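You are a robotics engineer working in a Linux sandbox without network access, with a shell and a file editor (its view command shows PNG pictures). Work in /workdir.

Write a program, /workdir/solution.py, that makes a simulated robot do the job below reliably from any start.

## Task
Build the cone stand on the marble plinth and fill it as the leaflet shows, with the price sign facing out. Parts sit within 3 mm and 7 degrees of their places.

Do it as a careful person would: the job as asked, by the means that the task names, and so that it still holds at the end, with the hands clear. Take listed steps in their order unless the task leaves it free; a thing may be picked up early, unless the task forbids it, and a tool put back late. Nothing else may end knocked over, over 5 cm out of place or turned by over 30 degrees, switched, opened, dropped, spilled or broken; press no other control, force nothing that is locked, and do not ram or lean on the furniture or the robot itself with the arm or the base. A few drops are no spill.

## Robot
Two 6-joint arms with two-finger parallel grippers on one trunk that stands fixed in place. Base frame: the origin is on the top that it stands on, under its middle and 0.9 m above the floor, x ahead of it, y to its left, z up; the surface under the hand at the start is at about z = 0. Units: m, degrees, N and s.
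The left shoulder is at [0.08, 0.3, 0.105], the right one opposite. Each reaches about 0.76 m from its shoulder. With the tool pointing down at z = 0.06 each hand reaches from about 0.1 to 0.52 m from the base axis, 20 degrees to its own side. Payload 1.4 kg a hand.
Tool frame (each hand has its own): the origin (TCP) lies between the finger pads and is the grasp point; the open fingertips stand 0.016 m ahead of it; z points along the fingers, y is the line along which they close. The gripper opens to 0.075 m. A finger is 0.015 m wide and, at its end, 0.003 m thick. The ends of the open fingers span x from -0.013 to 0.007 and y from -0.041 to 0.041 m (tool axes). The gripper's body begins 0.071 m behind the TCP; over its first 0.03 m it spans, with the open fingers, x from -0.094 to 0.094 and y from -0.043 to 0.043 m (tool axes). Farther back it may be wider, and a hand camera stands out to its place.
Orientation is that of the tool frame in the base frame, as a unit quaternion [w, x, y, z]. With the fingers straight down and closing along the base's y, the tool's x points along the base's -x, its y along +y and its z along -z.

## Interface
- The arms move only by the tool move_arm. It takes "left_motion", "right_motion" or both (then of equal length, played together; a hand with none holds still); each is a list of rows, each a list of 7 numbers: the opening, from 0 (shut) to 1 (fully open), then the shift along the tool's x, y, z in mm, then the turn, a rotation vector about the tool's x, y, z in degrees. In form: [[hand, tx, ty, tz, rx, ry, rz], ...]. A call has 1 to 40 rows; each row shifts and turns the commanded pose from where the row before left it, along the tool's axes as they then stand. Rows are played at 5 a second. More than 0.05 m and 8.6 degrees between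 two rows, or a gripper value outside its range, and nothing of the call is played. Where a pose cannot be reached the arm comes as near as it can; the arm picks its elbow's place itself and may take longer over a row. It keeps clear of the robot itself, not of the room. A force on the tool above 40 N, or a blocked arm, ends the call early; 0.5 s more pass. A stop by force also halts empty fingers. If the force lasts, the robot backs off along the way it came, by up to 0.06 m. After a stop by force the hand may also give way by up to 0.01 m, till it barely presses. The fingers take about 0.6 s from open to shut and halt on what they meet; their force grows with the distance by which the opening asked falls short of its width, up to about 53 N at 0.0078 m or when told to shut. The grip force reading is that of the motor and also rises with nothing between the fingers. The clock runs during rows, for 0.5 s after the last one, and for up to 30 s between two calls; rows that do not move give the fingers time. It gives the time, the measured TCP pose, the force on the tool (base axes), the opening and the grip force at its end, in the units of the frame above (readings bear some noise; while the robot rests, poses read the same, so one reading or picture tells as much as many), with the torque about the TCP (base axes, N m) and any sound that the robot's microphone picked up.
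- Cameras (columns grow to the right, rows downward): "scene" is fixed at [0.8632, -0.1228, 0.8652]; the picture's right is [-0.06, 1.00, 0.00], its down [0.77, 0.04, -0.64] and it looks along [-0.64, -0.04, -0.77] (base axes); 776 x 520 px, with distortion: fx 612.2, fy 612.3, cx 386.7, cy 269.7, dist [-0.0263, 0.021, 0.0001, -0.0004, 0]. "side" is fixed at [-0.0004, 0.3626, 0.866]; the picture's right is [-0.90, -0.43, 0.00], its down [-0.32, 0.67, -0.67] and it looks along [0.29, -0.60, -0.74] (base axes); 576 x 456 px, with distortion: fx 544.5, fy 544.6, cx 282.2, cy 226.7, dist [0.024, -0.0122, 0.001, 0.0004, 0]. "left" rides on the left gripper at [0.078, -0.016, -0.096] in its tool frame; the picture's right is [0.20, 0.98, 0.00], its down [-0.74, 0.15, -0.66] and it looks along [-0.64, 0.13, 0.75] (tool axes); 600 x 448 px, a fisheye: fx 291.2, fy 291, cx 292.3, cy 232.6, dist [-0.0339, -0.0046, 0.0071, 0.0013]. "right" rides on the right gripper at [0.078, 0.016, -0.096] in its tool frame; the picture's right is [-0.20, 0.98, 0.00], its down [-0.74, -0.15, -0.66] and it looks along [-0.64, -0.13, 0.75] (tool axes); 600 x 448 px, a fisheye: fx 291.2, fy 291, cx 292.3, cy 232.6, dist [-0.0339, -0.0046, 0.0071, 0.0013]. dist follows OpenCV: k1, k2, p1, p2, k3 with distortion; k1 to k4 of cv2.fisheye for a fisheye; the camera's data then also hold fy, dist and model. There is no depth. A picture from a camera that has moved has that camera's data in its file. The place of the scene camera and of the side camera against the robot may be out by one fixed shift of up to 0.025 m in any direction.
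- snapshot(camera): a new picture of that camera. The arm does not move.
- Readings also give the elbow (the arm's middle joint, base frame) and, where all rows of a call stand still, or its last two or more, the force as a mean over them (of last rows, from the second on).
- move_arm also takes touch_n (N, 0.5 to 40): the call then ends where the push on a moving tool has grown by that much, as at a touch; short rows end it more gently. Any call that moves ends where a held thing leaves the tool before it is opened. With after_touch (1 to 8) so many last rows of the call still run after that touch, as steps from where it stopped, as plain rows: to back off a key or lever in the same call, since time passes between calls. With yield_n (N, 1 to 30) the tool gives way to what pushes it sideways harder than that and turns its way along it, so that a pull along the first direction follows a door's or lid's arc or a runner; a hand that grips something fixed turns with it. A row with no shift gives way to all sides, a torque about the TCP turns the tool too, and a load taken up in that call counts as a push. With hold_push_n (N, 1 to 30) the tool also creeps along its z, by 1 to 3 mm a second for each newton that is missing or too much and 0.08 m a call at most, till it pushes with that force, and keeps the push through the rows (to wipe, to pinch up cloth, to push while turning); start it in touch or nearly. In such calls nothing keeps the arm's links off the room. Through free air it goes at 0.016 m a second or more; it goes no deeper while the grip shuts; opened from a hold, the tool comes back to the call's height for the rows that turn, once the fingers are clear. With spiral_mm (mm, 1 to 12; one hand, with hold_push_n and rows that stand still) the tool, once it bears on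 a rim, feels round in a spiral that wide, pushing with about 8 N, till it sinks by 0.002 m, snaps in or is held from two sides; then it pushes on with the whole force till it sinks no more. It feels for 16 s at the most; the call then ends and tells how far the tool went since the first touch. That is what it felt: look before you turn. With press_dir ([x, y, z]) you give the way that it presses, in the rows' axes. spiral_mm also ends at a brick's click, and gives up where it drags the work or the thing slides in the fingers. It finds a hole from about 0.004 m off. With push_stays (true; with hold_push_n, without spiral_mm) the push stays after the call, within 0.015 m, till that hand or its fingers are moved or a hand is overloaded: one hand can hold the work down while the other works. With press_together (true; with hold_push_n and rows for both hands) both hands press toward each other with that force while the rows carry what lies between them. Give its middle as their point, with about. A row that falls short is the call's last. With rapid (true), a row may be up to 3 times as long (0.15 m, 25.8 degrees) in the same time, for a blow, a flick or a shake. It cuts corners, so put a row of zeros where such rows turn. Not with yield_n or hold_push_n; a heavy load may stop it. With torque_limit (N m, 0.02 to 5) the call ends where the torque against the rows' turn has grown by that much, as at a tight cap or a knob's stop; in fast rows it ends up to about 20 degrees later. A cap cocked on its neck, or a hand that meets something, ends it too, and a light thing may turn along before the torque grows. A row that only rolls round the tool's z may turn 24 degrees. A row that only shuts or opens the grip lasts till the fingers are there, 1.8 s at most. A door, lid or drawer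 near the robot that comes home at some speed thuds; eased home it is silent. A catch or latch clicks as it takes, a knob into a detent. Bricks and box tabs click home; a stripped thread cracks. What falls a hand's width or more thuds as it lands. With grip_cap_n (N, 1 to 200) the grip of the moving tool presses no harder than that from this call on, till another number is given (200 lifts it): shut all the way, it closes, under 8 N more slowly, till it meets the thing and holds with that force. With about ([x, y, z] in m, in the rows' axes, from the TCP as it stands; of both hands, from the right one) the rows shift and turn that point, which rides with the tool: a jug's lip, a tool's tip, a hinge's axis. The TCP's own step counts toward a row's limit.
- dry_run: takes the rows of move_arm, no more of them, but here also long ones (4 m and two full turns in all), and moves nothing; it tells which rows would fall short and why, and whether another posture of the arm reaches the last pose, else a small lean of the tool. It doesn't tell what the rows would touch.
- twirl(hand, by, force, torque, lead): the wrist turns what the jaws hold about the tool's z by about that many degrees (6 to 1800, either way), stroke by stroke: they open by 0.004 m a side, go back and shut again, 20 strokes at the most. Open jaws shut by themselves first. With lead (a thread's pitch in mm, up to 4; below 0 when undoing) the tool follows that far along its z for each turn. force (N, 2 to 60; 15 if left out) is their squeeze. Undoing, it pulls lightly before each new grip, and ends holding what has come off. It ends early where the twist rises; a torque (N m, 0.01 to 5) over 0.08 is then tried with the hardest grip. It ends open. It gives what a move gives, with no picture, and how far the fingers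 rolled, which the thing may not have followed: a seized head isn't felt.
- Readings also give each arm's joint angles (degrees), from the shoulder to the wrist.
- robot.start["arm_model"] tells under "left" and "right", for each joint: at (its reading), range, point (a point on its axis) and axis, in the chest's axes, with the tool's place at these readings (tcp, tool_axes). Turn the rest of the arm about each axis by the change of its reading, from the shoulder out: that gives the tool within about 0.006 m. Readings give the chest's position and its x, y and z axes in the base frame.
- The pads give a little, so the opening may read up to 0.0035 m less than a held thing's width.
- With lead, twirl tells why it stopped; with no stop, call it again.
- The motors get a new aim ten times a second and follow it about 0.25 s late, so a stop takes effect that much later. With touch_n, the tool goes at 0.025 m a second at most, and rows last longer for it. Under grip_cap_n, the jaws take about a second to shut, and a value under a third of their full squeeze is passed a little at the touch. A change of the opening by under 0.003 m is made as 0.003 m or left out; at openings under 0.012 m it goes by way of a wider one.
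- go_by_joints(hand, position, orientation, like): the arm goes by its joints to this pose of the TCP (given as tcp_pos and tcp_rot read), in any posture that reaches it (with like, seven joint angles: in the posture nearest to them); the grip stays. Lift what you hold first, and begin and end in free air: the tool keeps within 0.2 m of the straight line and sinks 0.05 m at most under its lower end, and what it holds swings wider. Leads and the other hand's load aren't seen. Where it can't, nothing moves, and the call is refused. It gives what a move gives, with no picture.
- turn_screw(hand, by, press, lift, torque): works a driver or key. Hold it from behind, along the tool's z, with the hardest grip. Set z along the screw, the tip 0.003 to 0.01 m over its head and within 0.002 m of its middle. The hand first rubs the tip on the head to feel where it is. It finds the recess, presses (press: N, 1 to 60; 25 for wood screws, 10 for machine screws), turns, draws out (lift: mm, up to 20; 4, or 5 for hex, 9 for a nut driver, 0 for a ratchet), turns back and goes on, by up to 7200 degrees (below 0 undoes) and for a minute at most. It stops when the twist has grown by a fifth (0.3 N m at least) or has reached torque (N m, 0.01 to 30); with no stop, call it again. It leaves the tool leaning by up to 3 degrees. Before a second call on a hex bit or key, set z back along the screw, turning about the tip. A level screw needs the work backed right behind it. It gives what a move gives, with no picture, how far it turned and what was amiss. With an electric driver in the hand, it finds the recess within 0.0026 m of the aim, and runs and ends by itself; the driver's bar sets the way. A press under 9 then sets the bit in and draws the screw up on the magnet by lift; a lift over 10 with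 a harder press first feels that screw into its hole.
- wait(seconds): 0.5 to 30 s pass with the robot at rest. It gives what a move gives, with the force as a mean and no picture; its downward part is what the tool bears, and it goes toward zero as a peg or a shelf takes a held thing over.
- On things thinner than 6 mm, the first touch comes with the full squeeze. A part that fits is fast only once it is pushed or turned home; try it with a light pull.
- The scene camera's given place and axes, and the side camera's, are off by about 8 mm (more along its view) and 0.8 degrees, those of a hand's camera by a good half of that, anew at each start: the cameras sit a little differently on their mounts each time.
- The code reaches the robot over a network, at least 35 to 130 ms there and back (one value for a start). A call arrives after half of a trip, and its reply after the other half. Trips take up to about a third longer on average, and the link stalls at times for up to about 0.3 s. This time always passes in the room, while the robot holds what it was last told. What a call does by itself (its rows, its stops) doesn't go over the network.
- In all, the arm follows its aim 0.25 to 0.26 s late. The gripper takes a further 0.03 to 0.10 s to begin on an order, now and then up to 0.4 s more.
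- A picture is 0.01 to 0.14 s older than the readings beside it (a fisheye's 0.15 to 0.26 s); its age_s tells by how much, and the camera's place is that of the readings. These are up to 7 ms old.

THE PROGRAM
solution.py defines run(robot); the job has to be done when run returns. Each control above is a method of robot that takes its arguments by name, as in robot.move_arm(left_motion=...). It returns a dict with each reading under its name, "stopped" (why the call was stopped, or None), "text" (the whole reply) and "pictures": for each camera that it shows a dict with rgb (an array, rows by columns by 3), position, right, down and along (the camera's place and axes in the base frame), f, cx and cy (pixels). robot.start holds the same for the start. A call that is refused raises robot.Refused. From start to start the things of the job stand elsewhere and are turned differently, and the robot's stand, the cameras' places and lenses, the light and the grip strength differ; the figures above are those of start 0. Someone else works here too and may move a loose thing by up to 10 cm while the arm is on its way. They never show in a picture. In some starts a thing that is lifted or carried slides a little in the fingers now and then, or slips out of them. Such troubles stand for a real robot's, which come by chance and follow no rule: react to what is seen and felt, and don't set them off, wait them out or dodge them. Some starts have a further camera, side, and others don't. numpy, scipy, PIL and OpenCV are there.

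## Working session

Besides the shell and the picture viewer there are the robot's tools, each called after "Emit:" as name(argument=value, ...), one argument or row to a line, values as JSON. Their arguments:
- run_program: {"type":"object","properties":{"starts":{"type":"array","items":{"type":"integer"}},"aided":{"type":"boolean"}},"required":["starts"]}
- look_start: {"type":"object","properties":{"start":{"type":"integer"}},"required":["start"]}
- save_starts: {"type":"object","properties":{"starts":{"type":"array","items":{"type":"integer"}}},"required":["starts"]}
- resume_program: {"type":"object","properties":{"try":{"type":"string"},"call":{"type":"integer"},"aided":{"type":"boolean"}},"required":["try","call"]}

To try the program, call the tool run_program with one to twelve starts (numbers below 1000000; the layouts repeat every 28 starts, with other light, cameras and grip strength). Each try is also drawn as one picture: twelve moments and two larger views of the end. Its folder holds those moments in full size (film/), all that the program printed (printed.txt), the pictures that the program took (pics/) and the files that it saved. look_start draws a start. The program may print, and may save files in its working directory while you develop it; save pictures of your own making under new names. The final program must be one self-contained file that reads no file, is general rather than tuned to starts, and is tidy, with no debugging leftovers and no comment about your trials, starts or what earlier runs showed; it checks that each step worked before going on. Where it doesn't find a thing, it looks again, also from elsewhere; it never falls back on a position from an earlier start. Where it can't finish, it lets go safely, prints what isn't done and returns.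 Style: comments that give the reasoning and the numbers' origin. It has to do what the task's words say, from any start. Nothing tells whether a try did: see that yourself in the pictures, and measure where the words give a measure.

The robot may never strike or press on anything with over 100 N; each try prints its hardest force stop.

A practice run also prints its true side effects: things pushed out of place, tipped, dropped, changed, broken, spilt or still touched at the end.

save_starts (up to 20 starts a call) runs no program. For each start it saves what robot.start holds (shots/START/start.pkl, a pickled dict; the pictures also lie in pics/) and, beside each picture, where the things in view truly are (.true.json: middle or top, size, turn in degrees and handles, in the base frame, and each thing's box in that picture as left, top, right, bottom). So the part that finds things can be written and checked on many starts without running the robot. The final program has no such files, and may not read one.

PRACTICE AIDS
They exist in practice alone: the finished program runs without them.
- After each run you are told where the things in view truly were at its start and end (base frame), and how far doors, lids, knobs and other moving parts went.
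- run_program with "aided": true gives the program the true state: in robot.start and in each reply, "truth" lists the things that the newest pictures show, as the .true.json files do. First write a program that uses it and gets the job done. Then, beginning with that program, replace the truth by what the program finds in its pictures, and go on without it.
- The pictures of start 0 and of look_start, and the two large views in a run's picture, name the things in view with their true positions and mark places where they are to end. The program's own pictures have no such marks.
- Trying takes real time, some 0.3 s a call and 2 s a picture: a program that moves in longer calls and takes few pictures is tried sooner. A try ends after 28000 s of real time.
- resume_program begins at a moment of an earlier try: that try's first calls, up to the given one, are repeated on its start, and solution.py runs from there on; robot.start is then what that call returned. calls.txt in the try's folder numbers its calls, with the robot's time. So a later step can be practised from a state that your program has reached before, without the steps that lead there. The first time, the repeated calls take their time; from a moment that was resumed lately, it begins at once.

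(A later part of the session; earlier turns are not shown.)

```bash
cd /workdir && cat src/p5*.py
```

```text
# ---------------------------------------------------------------- planning

BACK_OFF = 45  # a hand comes to a grasp, and leaves it, along this much of its own z


class Grasps:
    """The ways to pinch a shape: tool poses in its frame, with the widths and a cost for each."""

    def __init__(self, shape, families):
        """A family is (point, closing axis, angles of the fingers from straight down, cost)."""
        solid, tools, widths, costs = shape.solids[0], [], [], []
        for point, closing, angles, cost in families:
            # The greatest depths let the tips skim over the table for a plate that lies flat.
            for angle, way, depth in itertools.product(angles, (1, -1), (3, 9, 12.5, 15, 18)[:5 if solid.thickness else 3]):
                y, z = way * closing, rotation(angle * DEG * closing) @ -Z
                tool = pose(np.array([np.cross(y, z), y, z]).T, point - depth * z)
                width = self.width(solid, inv(solid.frame) @ tool, depth)
                palm = hand_balls('left', 0)[2 * len(FINGER):]
                if width and (solid.distance(moved(inv(solid.frame) @ tool, palm[:, :3])) > palm[:, 3] + 4).all():
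                    tools.append(tool)
                    widths.append(width)
                    costs.append(cost + 0.5 * (depth - 3))  # the very tips hold less well
        self.tools, self.widths, self.costs = np.array(tools), np.array(widths), np.array(costs)

    @staticmethod
    def width(solid, tool, depth):
        """The gap at which the fingers meet the solid; None if they would not meet it near their
        tips, or with less than 30 mm² of a pad."""
        along, back, _ = np.array(FINGER_SECTIONS).T
        face = np.array([(x, 0, z) for z in np.arange(15, -50, -2.0)
                         for x in np.arange(7.5, np.interp(-z, -along, back), -2.0)])
        halves = np.arange(1, GAP_OPEN / 2, 0.5)
        inside = solid.distance(moved(tool, face[:, None] + np.outer(halves, Y))) < 0
        widths = 2 * (inside * halves).max(1)
        near = norm(face - depth * Z, axis=1) < 13
        touching = near & (widths > max(widths.max() - 1.5, 0))
        return widths.max() if 4 * touching.sum() >= (30 if solid.thickness else 1) else None


TAKING, LEAVING = 6, 4  # what each finger has to spare as the hand comes for a thing, or leaves it


def opening(width, spare):
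    return np.minimum(width + 2 * spare, GAP_OPEN)


class Planner:
    """Clearance, paths, views and grasps for one arm among the things as they are now believed.

    without: things to leave out. alone: the other arm will be out of the way by then."""
    LEVERS = np.array([600, 600, 500, 260, 220, 140])  # how far a joint's radian moves the hand

    def __init__(self, scene, arm, without=(), alone=False):
        self.scene, self.arm = scene, arm
        self.load = moved_balls(arm.held.local, arm.held.shape.balls) if arm.held else np.zeros((0, 4))
        self.solids = [(solid, inv(frame)) for solid, frame in scene.solids([arm.held, *without])]
        self.solids += [(solid, inv(solid.frame)) for solid in scene.keep_out]
        other = scene.arms[arm is scene.arms[0]]
        # The robot refuses to come within about 4 cm of itself.
        bulk = arm_balls(other.frames)[:3] if alone else np.vstack([other.balls()[2 * len(FINGER):], [*other.pose[:3, 3], 25]])
        self.robot = np.vstack([bulk, scene.POLE]) + [0, 0, 0, 30]

    def clearance(self, postures, gap, loaded=True):
        """The least distance to anything in each posture; gap is one number or one for each."""
        frames = link_frames(self.arm.base, postures)
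        hand = np.tile(hand_balls(self.arm.side, 0), (len(postures), 1, 1))
        hand[:, :len(FINGER), 1] += np.reshape(gap, (-1, 1)) / 2
        hand[:, len(FINGER):2 * len(FINGER), 1] -= np.reshape(gap, (-1, 1)) / 2
        hand[:, 2 * len(FINGER):, 3] += 2
        hand[..., :3] = moved(frames[:, 6], hand[..., :3])
        links = arm_balls(frames) + [0, 0, 0, 5]
        bulky = np.concatenate([hand[:, 2 * len(FINGER):], hand[:, [1, len(FINGER) + 1]]], 1)
        balls = np.concatenate([hand, links[:, 4:]] + [moved_balls(frames[:, 6], self.load)] * loaded, 1)
        least = np.minimum((balls[..., 2] - balls[..., 3]).min(1), self.apart(bulky, links[:, :7]) - self.scene.SELF_GAP)
        least = np.minimum(least, self.apart(np.concatenate([bulky, links[:, 9:]], 1), self.robot[None]))
        for solid, back in self.solids:
            near = solid.box_distance(moved(back, frames[:, 6, :3, 3])) < 330
            points, radii = moved(back, balls[near, :, :3]), balls[near, :, 3]
            distances = solid.box_distance(points) - radii
            close = distances < 40
            distances[close] = solid.distance(points[close]) - radii[close]
            least[near] = np.minimum(least[near], distances.min(1))
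        return least

    @staticmethod
    def apart(these, those):
        squares = (dot(these[..., :3], these[..., :3])[..., None] + dot(those[..., :3], those[..., :3])[:, None]
                   - 2 * these[..., :3] @ np.swapaxes(those[..., :3], 1, 2))
        return (np.sqrt(abs(squares)) - these[..., 3:] - those[:, None, :, 3]).min((1, 2))

    def between(self, a, b, step_mm):
        return np.linspace(a, b, int(norm((b - a) * self.LEVERS) / step_mm) + 2)

    def route(self, goal, gap, margin):
        """Postures from the present one to the goal, straight between them (RRT-connect).

        Near its two ends a path need only keep the clearance that these have."""
        start = self.arm.posture(self.arm.pose)
        ends = np.array([start, goal])
        tight = np.minimum(self.clearance(ends, gap) - 1.5, margin)

        def free(a, b):
            postures = self.between(a, b, 14)
            away = norm((postures[:, None] - ends) * self.LEVERS, axis=2)
            needed = np.minimum((tight + 0.12 * np.maximum(away - 15, 0)).min(1), margin)
            return all((self.clearance(postures[i::4], gap) > needed[i::4]).all() for i in range(min(4, len(postures))))

        trees = [[(start, None)], [(goal, None)]]

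        def grow(tree, target, reach):
            nearest = min(tree, key=lambda node: norm((node[0] - target) * self.LEVERS))
            share = min(1, reach / (norm((target - nearest[0]) * self.LEVERS) + 1e-9))
            posture = nearest[0] + share * (target - nearest[0])
            if free(nearest[0], posture):
                tree.append((posture, nearest))
                return tree[-1]

        def branch(node):
            return branch(node[1]) + [node[0]] if node else []

        if free(start, goal):
            return [start, goal]
        for count in range(1500):
            mine, theirs = trees[count % 2], trees[1 - count % 2]
            target = np.clip(RANDOM.normal(ends[RANDOM.integers(2)] - [0, 0.3, 0, 0, 0, 0], 0.5),
                             JOINT_LOW + 8 * DEG, JOINT_HIGH - 8 * DEG)
            target[2] = max(target[2], -55 * DEG)
            node = grow(mine, target, RANDOM.choice([40, 120, 250]))
            joint = node and grow(theirs, node[0], np.inf)
            if joint:
                path = (branch(node) + branch(joint)[-2::-1])[::1 if mine is trees[0] else -1]
                break
        else:
            raise Trouble(f'no free way for the {self.arm.side} arm')
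        for _ in range(25):  # cuts corners
            if len(path) > 2:
                i, j = np.sort(RANDOM.choice(len(path) - 1, 2, replace=False))
                a, b = (path[k] + RANDOM.choice([0, 0.5, 1]) * (path[k + 1] - path[k]) for k in (i, j))
                if free(a, b):
                    path = path[:i + 1] + [a, b] + path[j + 1:]
                    path = path[:1] + [b for a, b in zip(path, path[1:]) if norm(b - a) > 1e-6]
        return path

    def views(self, target, distances, margin, count=32):
        """Free postures in which the camera has the target above or between the fingertips."""
        size = 5000
        rise = np.arcsin(RANDOM.uniform(0.25, 1, size))
        aims = (shift(*target) @ turn(Z, RANDOM.uniform(0, 2 * np.pi, size)) @ turn(Y, np.pi / 2 + rise)
                @ shift(0, 0, -RANDOM.uniform(*distances, size)) @ turn(Z, RANDOM.uniform(0, 2 * np.pi, size))
                @ turn(X, RANDOM.uniform(-24, -6, size) * DEG) @ turn(Y, RANDOM.uniform(-18, 18, size) * DEG))
        postures = self.arm.posture(aims @ inv(self.arm.camera.mount))
        postures = postures[self.arm.room(postures) > 5 * DEG][:400]
        if len(postures):
            postures = postures[self.clearance(postures, self.arm.gap) > margin]
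        return postures[:count]

    def outlook(self, posture):
        """The joints' frames, the camera's pose and the robot's balls in a posture."""
        frames = link_frames(self.arm.base, posture)
        other = self.scene.arms[self.arm is self.scene.arms[0]]
        balls = np.vstack([moved_balls(frames[6], hand_balls(self.arm.side, self.arm.gap)), arm_balls(frames),
                           moved_balls(frames[6], self.load), other.balls(), self.scene.POLE])
        return frames, frames[6] @ self.arm.camera.mount, balls

    def lesson(self, posture, things):
        """How much a picture of these things from a posture would teach the filter, in nats."""
        camera, cov = self.arm.camera, self.scene.belief.cov
        frames, view, balls = self.outlook(posture)
        rows = [np.zeros((1, len(cov)))]
        for thing in things:
            T = thing.pose
            pick = self.scene.visible(camera, view, thing.shape, T, self.scene.solids([thing, self.arm.held]), balls)
            if len(pick) >= 25:
                eye = (inv(T) @ view)[:3, 3]
                J = edge_jacobian(camera, *thing.shape.outline(eye, pick)[:2], eye)
                rows.append(np.linalg.qr(J, 'r') / Picture.EDGE_NOISE @ adjoint(inv(T))
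                            @ (thing.sensitivity(len(cov)) - camera.sensitivity(len(cov), frames)))
        H = np.vstack(rows)
        return 0.5 * np.linalg.slogdet(np.eye(len(H)) + H @ cov @ H.T)[1]

    def coverage(self, posture, points):
        """The share of these points that the camera would see from a posture."""
        _, view, balls = self.outlook(posture)
        return self.scene.in_sight(self.arm.camera, view, points, self.scene.solids([self.arm.held]), balls).mean()

    def merits(self, tools, widths, spare, rise):
        """Scores tool poses for taking or leaving a thing that goes straight up by `rise`.

        Above zero is fit for use: about 10 for plenty of room, less as joints or things come close."""
        ways = np.stack([tools, tools @ shift(0, 0, -BACK_OFF / 2), tools @ shift(0, 0, -BACK_OFF),
                         shift(0, 0, rise / 2) @ tools, shift(0, 0, rise) @ tools], 1)
        postures = self.arm.posture(ways)
        merit = np.minimum(self.arm.room(postures).min(1) / DEG - 2, 10)
        merit[merit <= 0] = -np.inf
        for way, slack in enumerate([0, 0, 3, 0, 3]):
            left = merit > -10
            if left.any():
                gaps = opening(widths[left], spare) if way < 3 else widths[left]
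                merit[left] = np.minimum(merit[left], 2 * (self.clearance(postures[left, way], gaps, False) - slack))
        return np.where(merit > -10, merit, -np.inf)

    def best_tools(self, shape, at, tools, widths, spare, rise):
        """For each grasp, its best merit and tool pose over the symmetries of a thing at a pose."""
        options = at @ shape.symmetries[:, None] @ tools
        merit = self.merits(options.reshape(-1, 4, 4), np.tile(widths, len(options)), spare, rise).reshape(options.shape[:2])
        merit -= 2 * (1 + options[..., 2, 2])  # a leaning hand is a little less sure
        for failed in self.arm.setbacks[-4:]:  # what went wrong once is better done another way
            apart = (options - failed)[..., :3, :] / [0.5, 0.5, 0.5, 60]
            merit -= 5 * np.exp(-(apart ** 2).sum((-1, -2)))
        best, each = merit.argmax(0), np.arange(len(tools))
        return merit[best, each], options[best, each]


def standard_grasps(upright, shelf, sign, cones):
    """Cheapest are the grasps that hold firmly and that the hand's own camera sees well."""
    fan = np.arange(-105, 106, 15)
    upright.grasps = Grasps(upright, [(24 * Z, Y, fan, 0), (36 * Z, X, fan, 1), (-3 * Z, X, (-90, 90), 4)])
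    shelf.grasps = Grasps(shelf, [(x * X, Y, fan[2:-2], abs(x) / 15) for x in (-34, 0, 34)])
    sign.grasps = Grasps(sign, [(17 * Z, X, fan, 0), (8 * Z, X, fan, 0.5), (15 * Z, Y, fan, 0), (21 * Z, Y, fan[4:-4], 0)])
    grasps = Grasps(cones[0], [(height * Z, Y, range(0, 136, 15), cost)
                               for height, cost in ((44, 1), (34, 0), (20, 1), (0, 3), (-20, 6))])
    for cone in cones:
        cone.grasps = grasps
```

```bash
cd /workdir && cat src/p6*.py src/p4*.py
```

```text
# ---------------------------------------------------------------- moving and looking

class Mover:
    """Drives the arms and their cameras, and keeps the scene up to date."""
    # Spots on the table whose surroundings cover it.
    SPOTS = np.array([(470, -130), (260, -40), (290, -400), (430, 250), (500, 80), (450, 470), (300, -220),
                      (230, 200), (280, -600), (560, 330), (480, -480), (150, -100), (260, 480)])

    def __init__(self, robot):
        self.robot, self.scene = robot, Scene(robot.start)
        self.arms = self.scene.arms
        self.watcher = None  # an arm that looks on while the other works

    def other(self, arm):
        return self.arms[arm is self.arms[0]]

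    def order(self, control, **arguments):
        try:
            reply = control(**arguments)
        except self.robot.Refused as refusal:
            raise Trouble(f'the robot refused: {refusal}')
        for arm in self.arms:
            arm.take(reply)
        return reply

    def play(self, arm, commands, rest=2, **options):
        """Plays commanded poses, a row each, then rows at rest. Returns why it stopped, if it did."""
        commands = [arm.command, *commands]
        commands[1:] = [T for a, b in zip(commands, commands[1:]) for T in straight(a, b, 45, 8.4)[1:]]  # a row's limits
        commands += commands[-1:] * rest
        for first in range(0, len(commands) - 1, 40):
            part = commands[first:first + 41]
            rows = [[float(arm.grip), *(step_between(a, b) / spread(1, 1)).tolist()] for a, b in zip(part, part[1:])]
            reply = self.order(self.robot.move_arm, **{arm.side + '_motion': rows}, **options)
            stop = reply['stopped'] or ('out of reach' if 'out of reach' in reply['text'] else None)
            arm.command = arm.read if stop else part[-1]  # after a stop the robot goes on from where it is
            if stop and arm.held:
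                self.order(self.robot.wait, seconds=1.5)  # empty fingers need a second to shut
            if arm.held and arm.gap < 2:
                thing, arm.held = arm.held, None
                thing.lose()
                raise Trouble(f'the {thing.name} slipped out of the fingers')
            if stop:
                return stop

    def set_gap(self, arm, gap, **options):
        arm.grip = gap / GAP_OPEN
        self.play(arm, [], rest=4, **options)

    def relax(self, arm):
        """Takes the command back to where the tool is, so that it stops pushing."""
        self.play(arm, straight(arm.command, arm.read)[1:], rest=1)
        arm.strain(3)

    def travel(self, arm, goal, margin=15):
        """Goes round all that is known to a posture."""
        planner = Planner(self.scene, arm)
        path = planner.route(goal, max(arm.gap, arm.grip * GAP_OPEN), margin)
        commands = []
        for a, b in zip(path, path[1:]):
            steps = planner.between(a, b, 16 if arm.held else 20)[1:]
            commands += [arm.reading_for(posture) for posture in [*steps, b]]  # pauses at corners
        stop = self.play(arm, [*straight(arm.command, arm.reading_for(path[0]))[1:], *commands])
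        if arm.held:
            arm.held.loosen(arm.held.leeway / 3)
        if stop:
            raise Trouble(f'the {arm.side} arm stopped on its way: {stop}')
        # Summed over many rows, the robot's command drifts from this copy of it. In free air the
        # reading scatters round the command, so it sets the copy right little by little.
        arm.command = arm.command @ motion(step_between(arm.command, arm.read) / 5)

    def glide(self, arm, tool, step_mm=7, **options):
        """Moves the tool straight to a true pose nearby.

        The soft joints lag behind their command by about the same amount there as here, so the
        command moves by just the change that the readings are to make."""
        posture = arm.posture(tool)
        if arm.room(posture) < 0:
            raise Trouble(f'the {arm.side} arm cannot reach where it should go')
        goal = arm.reading_for(posture)
        command = pose(arm.command[:3, :3] @ arm.read[:3, :3].T @ goal[:3, :3],
                       arm.command[:3, 3] - arm.read[:3, 3] + goal[:3, 3])
        return self.play(arm, straight(arm.command, command, step_mm)[1:], **options)

    def steer(self, arm, aim, points, tolerance, subjects):
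        """Brings the tool to aim(), a pose that hangs on what is believed, looking as it goes.

        The joints stick and slip by some 0.2 degrees, so each move ends about a millimetre off,
        at random: it is repeated until these points of the tool happen to be within tolerance.
        Returns the things that the last pictures showed."""
        def error():
            tool = aim()
            return max(norm((moved(tool, points) - moved(arm.pose, points)) * [1, 1, 0.6], axis=1).max(),
                       0.5 * tolerance * norm(step_between(arm.pose, tool)[3:]) / DEG)

        free_lag = (arm.command - arm.read)[:3, 3]
        for _ in range(3):
            for attempt in range(7):
                if error() < tolerance * (1 + 0.08 * attempt):
                    break
                stop = self.glide(arm, aim())
                if stop or norm((arm.command - arm.read)[:3, 3] - free_lag) > 12:  # about 12 N
                    self.relax(arm)
                    raise Trouble(f'the {arm.side} hand is held up: {stop or "something is in its way"}')
            seen = self.look_on(arm, subjects)
            if error() < 1.5 * tolerance or not all(self.is_sure(thing) for thing in subjects):
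                break
        return seen

    @staticmethod
    def is_sure(thing):
        """Whether a thing can be relied on to be where it is believed; one poor picture is forgiven."""
        return thing.known and thing.confirmed and thing.misses < 2

    def park(self, arm):
        """Folds an empty arm up at its own side, out of the other's way."""
        posture = np.array([65 if arm.side == 'left' else -65, -25, 10, -45, 0, 0]) * DEG
        if arm is self.watcher:
            self.watcher = None
        if not arm.held and abs(arm.posture(arm.pose) - posture).max() > 8 * DEG:
            self.travel(arm, posture)

    def look(self, camera, subjects=()):
        """Takes a picture and studies it; returns the things that showed."""
        shot = self.robot.snapshot(camera=camera.name)['pictures'][camera.name]
        return self.scene.study(Picture(camera, shot['rgb']), subjects)

    def look_on(self, arm, subjects):
        """Looks at an arm's work with its own camera, and with the watcher's if there is one."""
        seen = self.look(arm.camera, subjects)
        return seen | self.look(self.watcher.camera, subjects) if self.watcher else seen

    def go_to_view(self, arm, target, distances, worth, margin=20):
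        """Goes to the view of a point that is worth most, the nearer first if all else is equal."""
        planner, here = Planner(self.scene, arm), arm.posture(arm.pose)
        postures = planner.views(target, distances, margin)
        values = [worth(planner, posture) - norm((posture - here) * planner.LEVERS) / 1500 for posture in postures]
        for best in np.argsort(values)[::-1][:3]:
            try:
                self.travel(arm, postures[best], margin)
                return True
            except Trouble as trouble:
                print(trouble)
        return False

    def inspect(self, arm, things, distances=(140, 250)):
        """Looks at things from where that teaches most; returns the things that showed."""
        target = np.mean([moved(thing.pose, thing.shape.balls[:, :3]).mean(0) for thing in things], 0)
        if self.go_to_view(arm, target, distances, lambda planner, posture: planner.lesson(posture, things)):
            return self.look(arm.camera, things[:1])
        return set()

    def arm_for(self, spot, rank=0):
        """The arm that is nearest to a spot (or the farther one), once the other has made room."""
        arm = sorted(self.arms, key=lambda arm: norm(arm.base[:2, 3] - spot[:2]))[rank]
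        self.park(self.other(arm))
        return arm

    def survey(self, spot):
        """Takes a picture of a spot's surroundings."""
        arm = self.arm_for(spot)
        patch = np.c_[np.vstack([disc(radius, *spot)[::4] for radius in (50, 110, 170)]), np.full(48, 30)]
        if self.go_to_view(arm, np.r_[spot, 20], (260, 400),
                           lambda planner, posture: 10 * planner.coverage(posture, patch), 25):
            self.look(arm.camera)

    def overlook(self):
        for arm in self.arms:
            self.park(arm)
        self.look(self.scene.overview)

    def locate(self, thing):
        """Makes sure by a close look where a thing is. If it is not where it was, the search
        begins with the overview and goes on round that place, in ever wider circles."""
        last = thing.pose[:2, 3] if thing.known else thing.last_spot
        spots = sorted(self.SPOTS, key=lambda spot: norm(spot - last))
        searches = [None, last, last, *spots[:4], None, last, *spots]
        fruitless = 0
        while True:
            if thing.known and thing.misses < 2 and fruitless < 4:
                if thing in self.inspect(self.arm_for(thing.pose[:3, 3], int(fruitless == 2)), [thing]):
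                    return
                fruitless += 1
                continue
            if not searches:
                raise Trouble(f'the {thing.name} cannot be found')
            spot, fruitless = searches.pop(0), 2 * (fruitless > 0)
            self.overlook() if spot is None else self.survey(spot)

# ---------------------------------------------------------------- seeing

def ramp(value, low, high):
    return np.clip((value - low) / (high - low), 0, 1)


class Picture:
    """A picture, with a map from 0 to about 1 for each colour of the things."""
    CLEAR_DROP = 0.3  # a fall in a colour map that surely is an edge
    EDGE_NOISE = 0.8  # px; more than one sample's scatter, since neighbours err together

    def __init__(self, camera, rgb):
        self.camera = camera
        rgb = rgb.astype(np.float32)
        high, low = rgb.max(2), rgb.min(2)
        grey = rgb[(high > 60) & (high < 250) & (high - low < 0.16 * high)]  # steel, floor, marble
        self.rgb = rgb * (grey.mean() / grey.mean(0)) if len(grey) > 2000 else rgb
        smooth = cv2.GaussianBlur(self.rgb, (0, 0), 0.7)
        high, low = smooth.max(2), smooth.min(2)
        r, g, b = np.moveaxis(smooth / (high + 8)[..., None], -1, 0)
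        level = max(np.percentile(low, 93), 150)
        self.colours = np.stack([
            ramp(np.log((low + 8) / level), -1.5, 0.3) * 1.3,
            1 - ramp(high / level, 0.15, 0.55),
            ramp(r - g, 0.04, 0.15) * ramp(g - b, 0.03, 0.16) * ramp(g - b, 0.43, 0.33),
            ramp(r - g, 0.06, 0.16) * ramp(r - g, 0.55, 0.45) * ramp(g - b, 0.08, 0.01) * ramp(high / level, 0.15, 0.3),
            ramp(r - g, 0.42, 0.58) * ramp(g - b, 0.2, 0.1),
            ramp(g - b, 0.3, 0.45) * ramp(r - g, 0.42, 0.3) * ramp(r - g, -0.08, 0.04),
            ramp(g - r, 0.12, 0.35) * ramp(g - b, 0.05, 0.2)], -1).astype(np.float32)

    def colour_at(self, points, colours):
        """The colour maps at points of the camera's frame; NaN outside the picture."""
        pixels = self.camera.project(points)
        inside = self.camera.covers(pixels)
        u, v = np.moveaxis(np.where(inside[..., None], pixels + 0.5, 0).astype(int), -1, 0)
        return np.where(inside, self.colours[v, u, colours], np.nan)

    def contrast(self, shape, poses, width, pick):
        """For many poses at once: how much of the outline has its colour inside, and not outside,
        at a distance of so many pixels."""
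        eye = inv(poses)[..., :3, 3]
        points, across, showing = shape.outline(eye, pick)
        step = across * (width / self.camera.focal[0] * norm(points - eye[..., None, :], axis=-1))[..., None]
        inner, outer = (self.colour_at(moved(poses, points + way * step), shape.colours[pick])
                        for way in (-1, 1))
        return np.nansum(np.clip((inner - outer) / (2 * self.CLEAR_DROP), -0.5, 1) * showing, -1)

    def edge_offsets(self, points, steps, colours, reach):
        """How many steps from each point its edge lies (NaN if none is within reach), and
        whether its colour is there before the point, and beyond it.

        The colour map picks the edge, or else, as for wood before wood, a sharp change of shade.
        The picture's own steepest change then places it finely."""
        offsets = np.arange(-reach - 2, reach + 2.1, 0.5)
        pixels = self.camera.project(points[:, None] + offsets[:, None] * steps[:, None])
        rows = np.arange(len(points))
        profile = np.zeros(pixels.shape[:2], np.float32)
        for colour in np.unique(colours):
            profile[colours == colour] = cv2.remap(self.colours[..., colour], pixels[colours == colour],
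                                                   None, cv2.INTER_LINEAR)
        shades = cv2.remap(self.rgb, pixels, None, cv2.INTER_CUBIC)
        change = norm(shades[:, :-2] - shades[:, 2:], axis=-1)
        sharpness = change[:, 2:-2] / (norm(shades[:, 3:-3], axis=-1) + 60) * (profile[:, :-6] > 0.5)
        drop = np.maximum(profile[:, :-6] - profile[:, 6:], np.minimum(sharpness * 2.2, 0.6 * self.CLEAR_DROP + sharpness / 10))
        best = np.argmax(drop * np.exp(-0.5 * (offsets[3:-3] / reach) ** 2), 1)
        near = np.clip(best[:, None] + 2 + np.arange(-2, 3), 1, change.shape[1] - 2)
        peak = near[rows, change[rows[:, None], near].argmax(1)]
        before, at, after = (change[rows, peak + i] for i in (-1, 0, 1))
        fine = np.clip(0.5 * (before - after) / np.minimum(before - 2 * at + after, -1e-3), -1, 1)
        found = drop[rows, best] > 0.35 * self.CLEAR_DROP
        return (np.where(found, offsets[peak + 1] + 0.5 * fine, np.nan),
                profile[:, offsets < 0].max(1) > 0.4, profile[:, offsets > 1].min(1) > 0.4)


def edge_jacobian(camera, points, across, eye):
    """How many pixels each edge sample moves across itself for a step of the thing."""
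    return np.c_[across, np.cross(points, across)] * (camera.focal[0] / norm(points - eye, axis=1))[:, None]


class Fit:
    """A shape's outline fitted to a picture, from an expected pose in the camera's frame.

    pose, information: the result, and how well the picture alone fixes it.
    expected, matched: how many samples should show, and how many of these lie on an edge.
    blind: how many of the others have the thing's colour on both sides, and so tell little.
    absent: the share of all that lacks this colour."""

    def __init__(self, picture, shape, expected_pose, cov, visible):
        self.picture, self.shape = picture, shape
        self.pose, self.information = expected_pose, np.zeros((6, 6))
        self.matched, self.blind, self.absent = 0, 0, 1
        self.pick = visible(expected_pose)
        if len(self.pick) >= 12:
            self.scatter(cov)
            self.pick = visible(self.pose)
        self.expected = len(self.pick)
        if self.expected >= 12:
            self.refine(expected_pose, inv(cov))

    @property
    def share(self):
        return self.matched / max(self.expected - self.blind / 2, 12)

    def edges(self):
        eye = inv(self.pose)[:3, 3]
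        points, across, showing = self.shape.outline(eye, self.pick)
        return points, across, showing, edge_jacobian(self.picture.camera, points, across, eye)

    def scatter(self, cov):
        """Tries many poses and closes in on the best, until the outline is within a pixel or two."""
        J, pick = self.edges()[3], self.pick[::len(self.pick) // 90 + 1]
        weight, mean = inv(cov), np.zeros(6)
        for _ in range(8):
            blur = np.sqrt(dot(J @ cov, J).mean())
            if blur < 1.2:
                break
            steps = RANDOM.multivariate_normal(mean, 1.5 * cov, int(min(150 * blur, 1500)), method='cholesky')
            scores = self.picture.contrast(self.shape, self.pose @ motion(steps), np.clip(0.6 * blur, 1.5, 7), pick)
            best = steps[np.argsort(0.25 * dot(steps @ weight, steps) - scores)[:16]]
            mean, cov = best.mean(0), 0.9 * np.cov(best.T) + 0.05 * cov
        self.pose = self.pose @ motion(mean)

    def refine(self, expected_pose, weight):
        """Robust least squares on the edges' offsets. Two more unknowns widen the whole outline,
        which would otherwise pass for nearness: blur, by about 0.3 px, and the shade round a dark
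        patch, by about 0.6 mm."""
        prior = np.eye(8)
        prior[:6, :6] = weight
        for reach in (5, 4, 3, 2, 2):
            points, across, showing, J = self.edges()
            px_per_mm, colours = norm(J[:, :3], axis=1), self.shape.colours[self.pick]
            steps = across / px_per_mm[:, None] @ self.pose[:3, :3].T
            offsets, inside, outside = self.picture.edge_offsets(moved(self.pose, points), steps, colours, reach)
            found = showing & ~np.isnan(offsets)
            shade = 0.6 * px_per_mm * (colours == DARK) * dot(across, self.shape.edges[self.pick, 6:9])
            J, offsets = np.c_[J, np.full(len(J), 0.3), shade][found], offsets[found]
            pull, step = prior @ np.r_[step_between(self.pose, expected_pose), 0, 0], np.zeros(8)
            for scale in np.array([2, 1, 0.6, 0.5]) * max(1, reach / 2.5):
                trust = 1 / (1 + ((offsets - J @ step) / scale) ** 2) / Picture.EDGE_NOISE ** 2
                normal = (J.T * trust) @ J
                step = np.linalg.solve(normal + prior, J.T @ (trust * offsets) + pull)
            self.pose = self.pose @ motion(step[:6])
        found[found] = abs(offsets - J @ step) < np.hypot(1, J[:, 7])
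        self.matched, self.blind, self.absent = found.sum(), (inside & outside & ~found).sum(), 1 - inside.mean()
        sharp = normal[:6, :6] - normal[:6, 6:] @ np.linalg.solve((normal + prior)[6:, 6:], normal[6:, :6])
        self.information = np.linalg.solve(np.eye(6) + sharp @ self.shape.roughness, sharp)
        # The filter has its own prior, so it gets the pose with this fit's prior taken out again.
        away = step_between(expected_pose, self.pose)
        self.seen = self.pose @ motion(np.linalg.solve(sharp + 0.05 * weight, weight @ away))


class Scene:
    """Everything on the table: the two arms and the things, known or not yet."""
    POLE = np.array([(0, 0, z, 50 if z < 100 else 25) for z in range(25, 700, 35)], float)
    SELF_GAP = 25
    TABLE = np.array([[60, -760], [640, 660]])  # where things may be: what the arms can reach

    def __init__(self, start):
        self.belief = Belief()
        self.arms = [Arm(self.belief, side, start) for side in ('right', 'left')]
        self.overview = FixedCamera(self.belief, 'scene', start['pictures']['scene'])
        self.things, self.keep_out = [], []

    def new(self, name, shape, flat=False):
        self.things.append(Thing(self.belief, name, shape, flat))
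        return self.things[-1]

    def solids(self, without=()):
        return [(solid, thing.pose @ solid.frame) for thing in self.things
                if thing.known and thing not in without for solid in thing.shape.solids]

    def cargo(self, carrier):
        return [thing for thing in self.things if thing.carrier is carrier and thing.local is not None]

    def in_sight(self, camera, view, points, solids, balls):
        """Which points (base frame) the camera at this pose has in its picture and unhidden."""
        seen = camera.covers(camera.project(moved(inv(view), points)))
        eye = view[:3, 3]
        rays, centres = points[seen] - eye, balls[:, :3] - eye
        apart = norm(centres, axis=1) > balls[:, 3] + 25  # leaves out the camera's own housing
        along = np.clip(rays @ centres[apart].T / dot(rays, rays)[:, None], 0, 1)
        misses = norm(along[..., None] * rays[:, None] - centres[apart], axis=2) - balls[apart, 3]
        seen[seen] = misses.min(1) > 1.5
        for solid, frame in solids:
            if seen.any():
                back = inv(frame)
                seen[seen] = ~solid.blocks(moved(back, eye[None])[0], moved(back, points[seen]))
        return seen

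    def visible(self, camera, view, shape, T, solids, balls):
        """The numbers of the edge samples that show, of a shape at the pose T."""
        points, _, showing = shape.outline((inv(T) @ view)[:3, 3])
        own = [(solid, T @ solid.frame) for solid in shape.solids]
        return np.flatnonzero(showing)[self.in_sight(camera, view, moved(T, points[showing]), own + solids, balls)]

    def robot_balls(self):
        return np.vstack([arm.balls() for arm in self.arms] + [self.POLE])

    def fit(self, picture, thing, expected, cov):
        camera, solids, balls = picture.camera, self.solids([thing]), self.robot_balls()
        return Fit(picture, thing.shape, expected, cov,
                   lambda T: self.visible(camera, camera.pose, thing.shape, camera.pose @ T, solids, balls))

    def clearance(self, balls, without):
        """The least distance from some balls to the things."""
        return min((solid.distance(moved(inv(frame), balls[:, :3])) - balls[:, 3]).min()
                   for solid, frame in self.solids(without))

    def study(self, picture, subjects=()):
        """Tracks the known things in a picture, and searches it for the others and for the missed.

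        Returns the things that showed. A thing that merely fits badly counts as missed only if
        it is among the subjects of the picture, since chance views are often poor."""
        seen = set()
        for thing in self.things:
            if thing.known:
                thing.loosen(thing.leeway / (25 if thing.held else 80))  # keeps the filter open to news
                if self.track(picture, thing, thing in subjects):
                    seen.add(thing)
                    thing.misses, thing.confirmed = 0, True
        for thing in self.things:
            astray = thing.misses + (thing in subjects) > 1 or not (thing.confirmed or thing.carrier)
            if astray and not thing.held and self.detect(picture, thing):
                for each in [thing, *self.cargo(thing)]:
                    each.misses, each.confirmed = 0, False
        return seen

    def track(self, picture, thing, insist):
        """Corrects the belief by a thing's outline near its believed place; True if it is there."""
        camera, belief = picture.camera, self.belief
        expected, cov = belief.doubt(camera, thing)
        if not camera.resolves(thing.shape, expected):
            return False
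        fit = self.fit(picture, thing, expected, cov)
        if fit.expected < 20:
            return False
        if fit.share < 0.6 or belief.surprise(camera, thing, fit) > 25:
            enough = 30 if insist else max(0.4 * thing.shape.outline(inv(expected)[:3, 3])[2].sum(), 30)
            if fit.expected < enough and not insist:
                return False
            enough = max(enough, fit.matched * (0.95 if fit.share > 0.7 else 1.2))  # only a better fit will do
            for times in (1, 3, 8)[:1 + insist + (insist and thing.held)]:  # it may have been nudged, or have slid
                wide = self.fit(picture, thing, expected, cov + thing.scatter(times * thing.leeway))
                if wide.share > 0.7 and wide.matched >= enough:
                    thing.loosen(times * thing.leeway)
                    fit = wide
                    break
            else:
                thing.misses += fit.share < 0.45 and (insist or fit.absent > 0.6)
                return False
        belief.correct(camera, thing, fit)
        return True

    def detect(self, picture, thing):
        """Looks for a thing anywhere in a picture, and puts it there if it is found: first in its
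        seats or lying at rest, then, if it has been seen before, also leaning on something."""
        camera = picture.camera
        for lean in (0, 20)[:1 + (not thing.flat and (thing.known or thing.last_spot is not None))]:
            guesses = self.guesses(picture, thing, lean)
            guesses += [seat.pose for seat in thing.seats if seat.carrier.known and not lean]
            # The outline may hardly tell the two ways round apart.
            guesses += [shift(*T[:3, 3]) @ HALF_TURN @ pose(T[:3, :3], np.zeros(3)) for T in guesses]
            tries = [(*self.weigh(picture, thing, T, 4 + lean / 3), T) for T in guesses]
            score, fit, T = max(tries, key=lambda one: one[0], default=(0, None, None))
            if score > 0:
                before = thing.carrier, thing.local, self.belief.cov.copy()
                thing.put(None, T, spread((100, 100, 0.1), (0.03, 0.03, 30)) if thing.flat
                          else spread((50, 50, 6 + lean / 3), (8 + lean / 2, 8 + lean / 2, 30)))
                if self.belief.surprise(camera, thing, fit) < 30:
                    self.belief.correct(camera, thing, fit)
                    return True
                thing.carrier, thing.local, self.belief.cov = before
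        return False

    def weigh(self, picture, thing, guess, degrees):
        """Fits a thing, and what it carries, near a guessed pose. Returns a score, which is above
        zero if it is there, and the fit."""
        camera, shape = picture.camera, thing.shape
        expected = inv(camera.pose) @ guess
        if not camera.resolves(shape, expected):
            return 0, None
        fit = self.fit(picture, thing, expected, np.diag(spread(degrees * (shape.size / 160 + 0.5), degrees) ** 2))
        whole = shape.outline(inv(fit.pose)[:3, 3])[2].sum()
        if fit.matched < max((0.6 if thing.flat else 0.74) * fit.expected, 0.4 * whole, 25):
            return 0, None
        pixels = camera.project(moved(fit.pose, fit.edges()[0]))
        breadth = np.sqrt(np.linalg.eigvalsh(np.cov(pixels.T))[0])  # seen edge-on, it would fit any straight edge
        if breadth < 3.5 + shape.size / 100 or not self.is_filled(picture, thing, fit):
            return 0, None
        fits = [fit] + [self.fit(picture, load, fit.pose @ load.local, np.diag(spread(1.5, 1) ** 2))
                        for load in self.cargo(thing)]
        matched, expected = sum(one.matched for one in fits), sum(one.expected for one in fits)
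        return (2 * matched - expected) * (matched > 0.62 * expected), fit

    def is_filled(self, picture, thing, fit):
        """Whether a fitted outline has the thing's colour all over, and is not that of its like."""
        camera = picture.camera
        points = moved(camera.pose @ fit.pose, thing.shape.balls[:, :3])
        for other in self.things:
            if other is not thing and other.known and not other.misses and other.shape.colour == thing.shape.colour:
                if norm(other.pose[:3, 3] - (camera.pose @ fit.pose)[:3, 3]) < 0.25 * min(thing.shape.size, other.shape.size):
                    return False
        points = points[self.in_sight(camera, camera.pose, points, self.solids([thing]), self.robot_balls())]
        colours = picture.colour_at(moved(inv(camera.pose), points), thing.shape.colour)
        return len(points) > 0 and (colours > 0.5).mean() > 0.5

    def guesses(self, picture, thing, lean):
        """Poses in which the thing may rest, leaning by about so many degrees; the likeliest first.

        Each guess puts a random point of the thing under a random pixel of its colour. A few
        inner points weed out most guesses, and the outline ranks the rest."""
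        camera, shape = picture.camera, thing.shape
        view, eye = camera.pose, camera.pose[:3, 3]
        levels = [0] if thing.flat else [0, BOARD_TOP] + [0, BOARD_TOP, HOLDER_TOP] * (thing.last_spot is not None)
        pixels = np.argwhere(picture.colours[::3, ::3, shape.colour] > 0.75)[:, ::-1] * 3
        rays = camera.rays(RANDOM.permutation(pixels)[:1500]) @ view[:3, :3].T
        rays = rays[rays[:, 2] < -0.1]
        spots = eye + rays * ((max(levels) + 25 - eye[2]) / rays[:, 2:])
        rays = rays[self.on_table(spots) & self.in_sight(camera, view, spots, self.solids([thing]), self.robot_balls())]
        if len(rays) < 8:
            return []
        count = min(300 * len(rays), 30000)
        body = RANDOM.permutation(shape.balls[:, :3])
        poses = (turn(Z, RANDOM.uniform(0, 2 * np.pi, count)) @ turn(X, RANDOM.normal(0, lean * DEG, count))
                 @ turn(Z, RANDOM.uniform(0, 2 * np.pi, count)) @ RANDOM.choice(shape.rests, count))
        sunk = moved(poses, body[:30])[..., 2].min(1) if lean else 0
        poses[:, 2, 3] += RANDOM.choice(levels, count) - np.minimum(sunk, 0)
        anchors, rays = moved(poses, RANDOM.choice(body, count)[:, None])[:, 0], RANDOM.choice(rays, count)
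        poses[:, :3, 3] += eye + rays * ((anchors[:, 2:] - eye[2]) / rays[:, 2:]) - anchors
        poses = poses[self.on_table(poses[:, :3, 3]) & camera.resolves(shape, inv(view) @ poses)]
        filled = np.nansum(picture.colour_at(moved(inv(view) @ poses, body[:16]), shape.colour) > 0.6, -1)
        poses = poses[np.argsort(-filled)[:6000]]
        scores = picture.contrast(shape, inv(view) @ poses, np.clip(shape.size / 30, 4, 9),
                                  slice(None, None, len(shape.edges) // 130 + 1))
        guesses = []
        for T in poses[np.argsort(-scores)[:60]]:
            if all(norm(moved(T, body[:16]) - moved(other, body[:16]), axis=1).mean() > shape.size / 6
                   for other in guesses):
                guesses.append(T)
        return guesses[:4]

    def on_table(self, points):
        return ((points[:, :2] > self.TABLE[0]) & (points[:, :2] < self.TABLE[1])).all(1)
```

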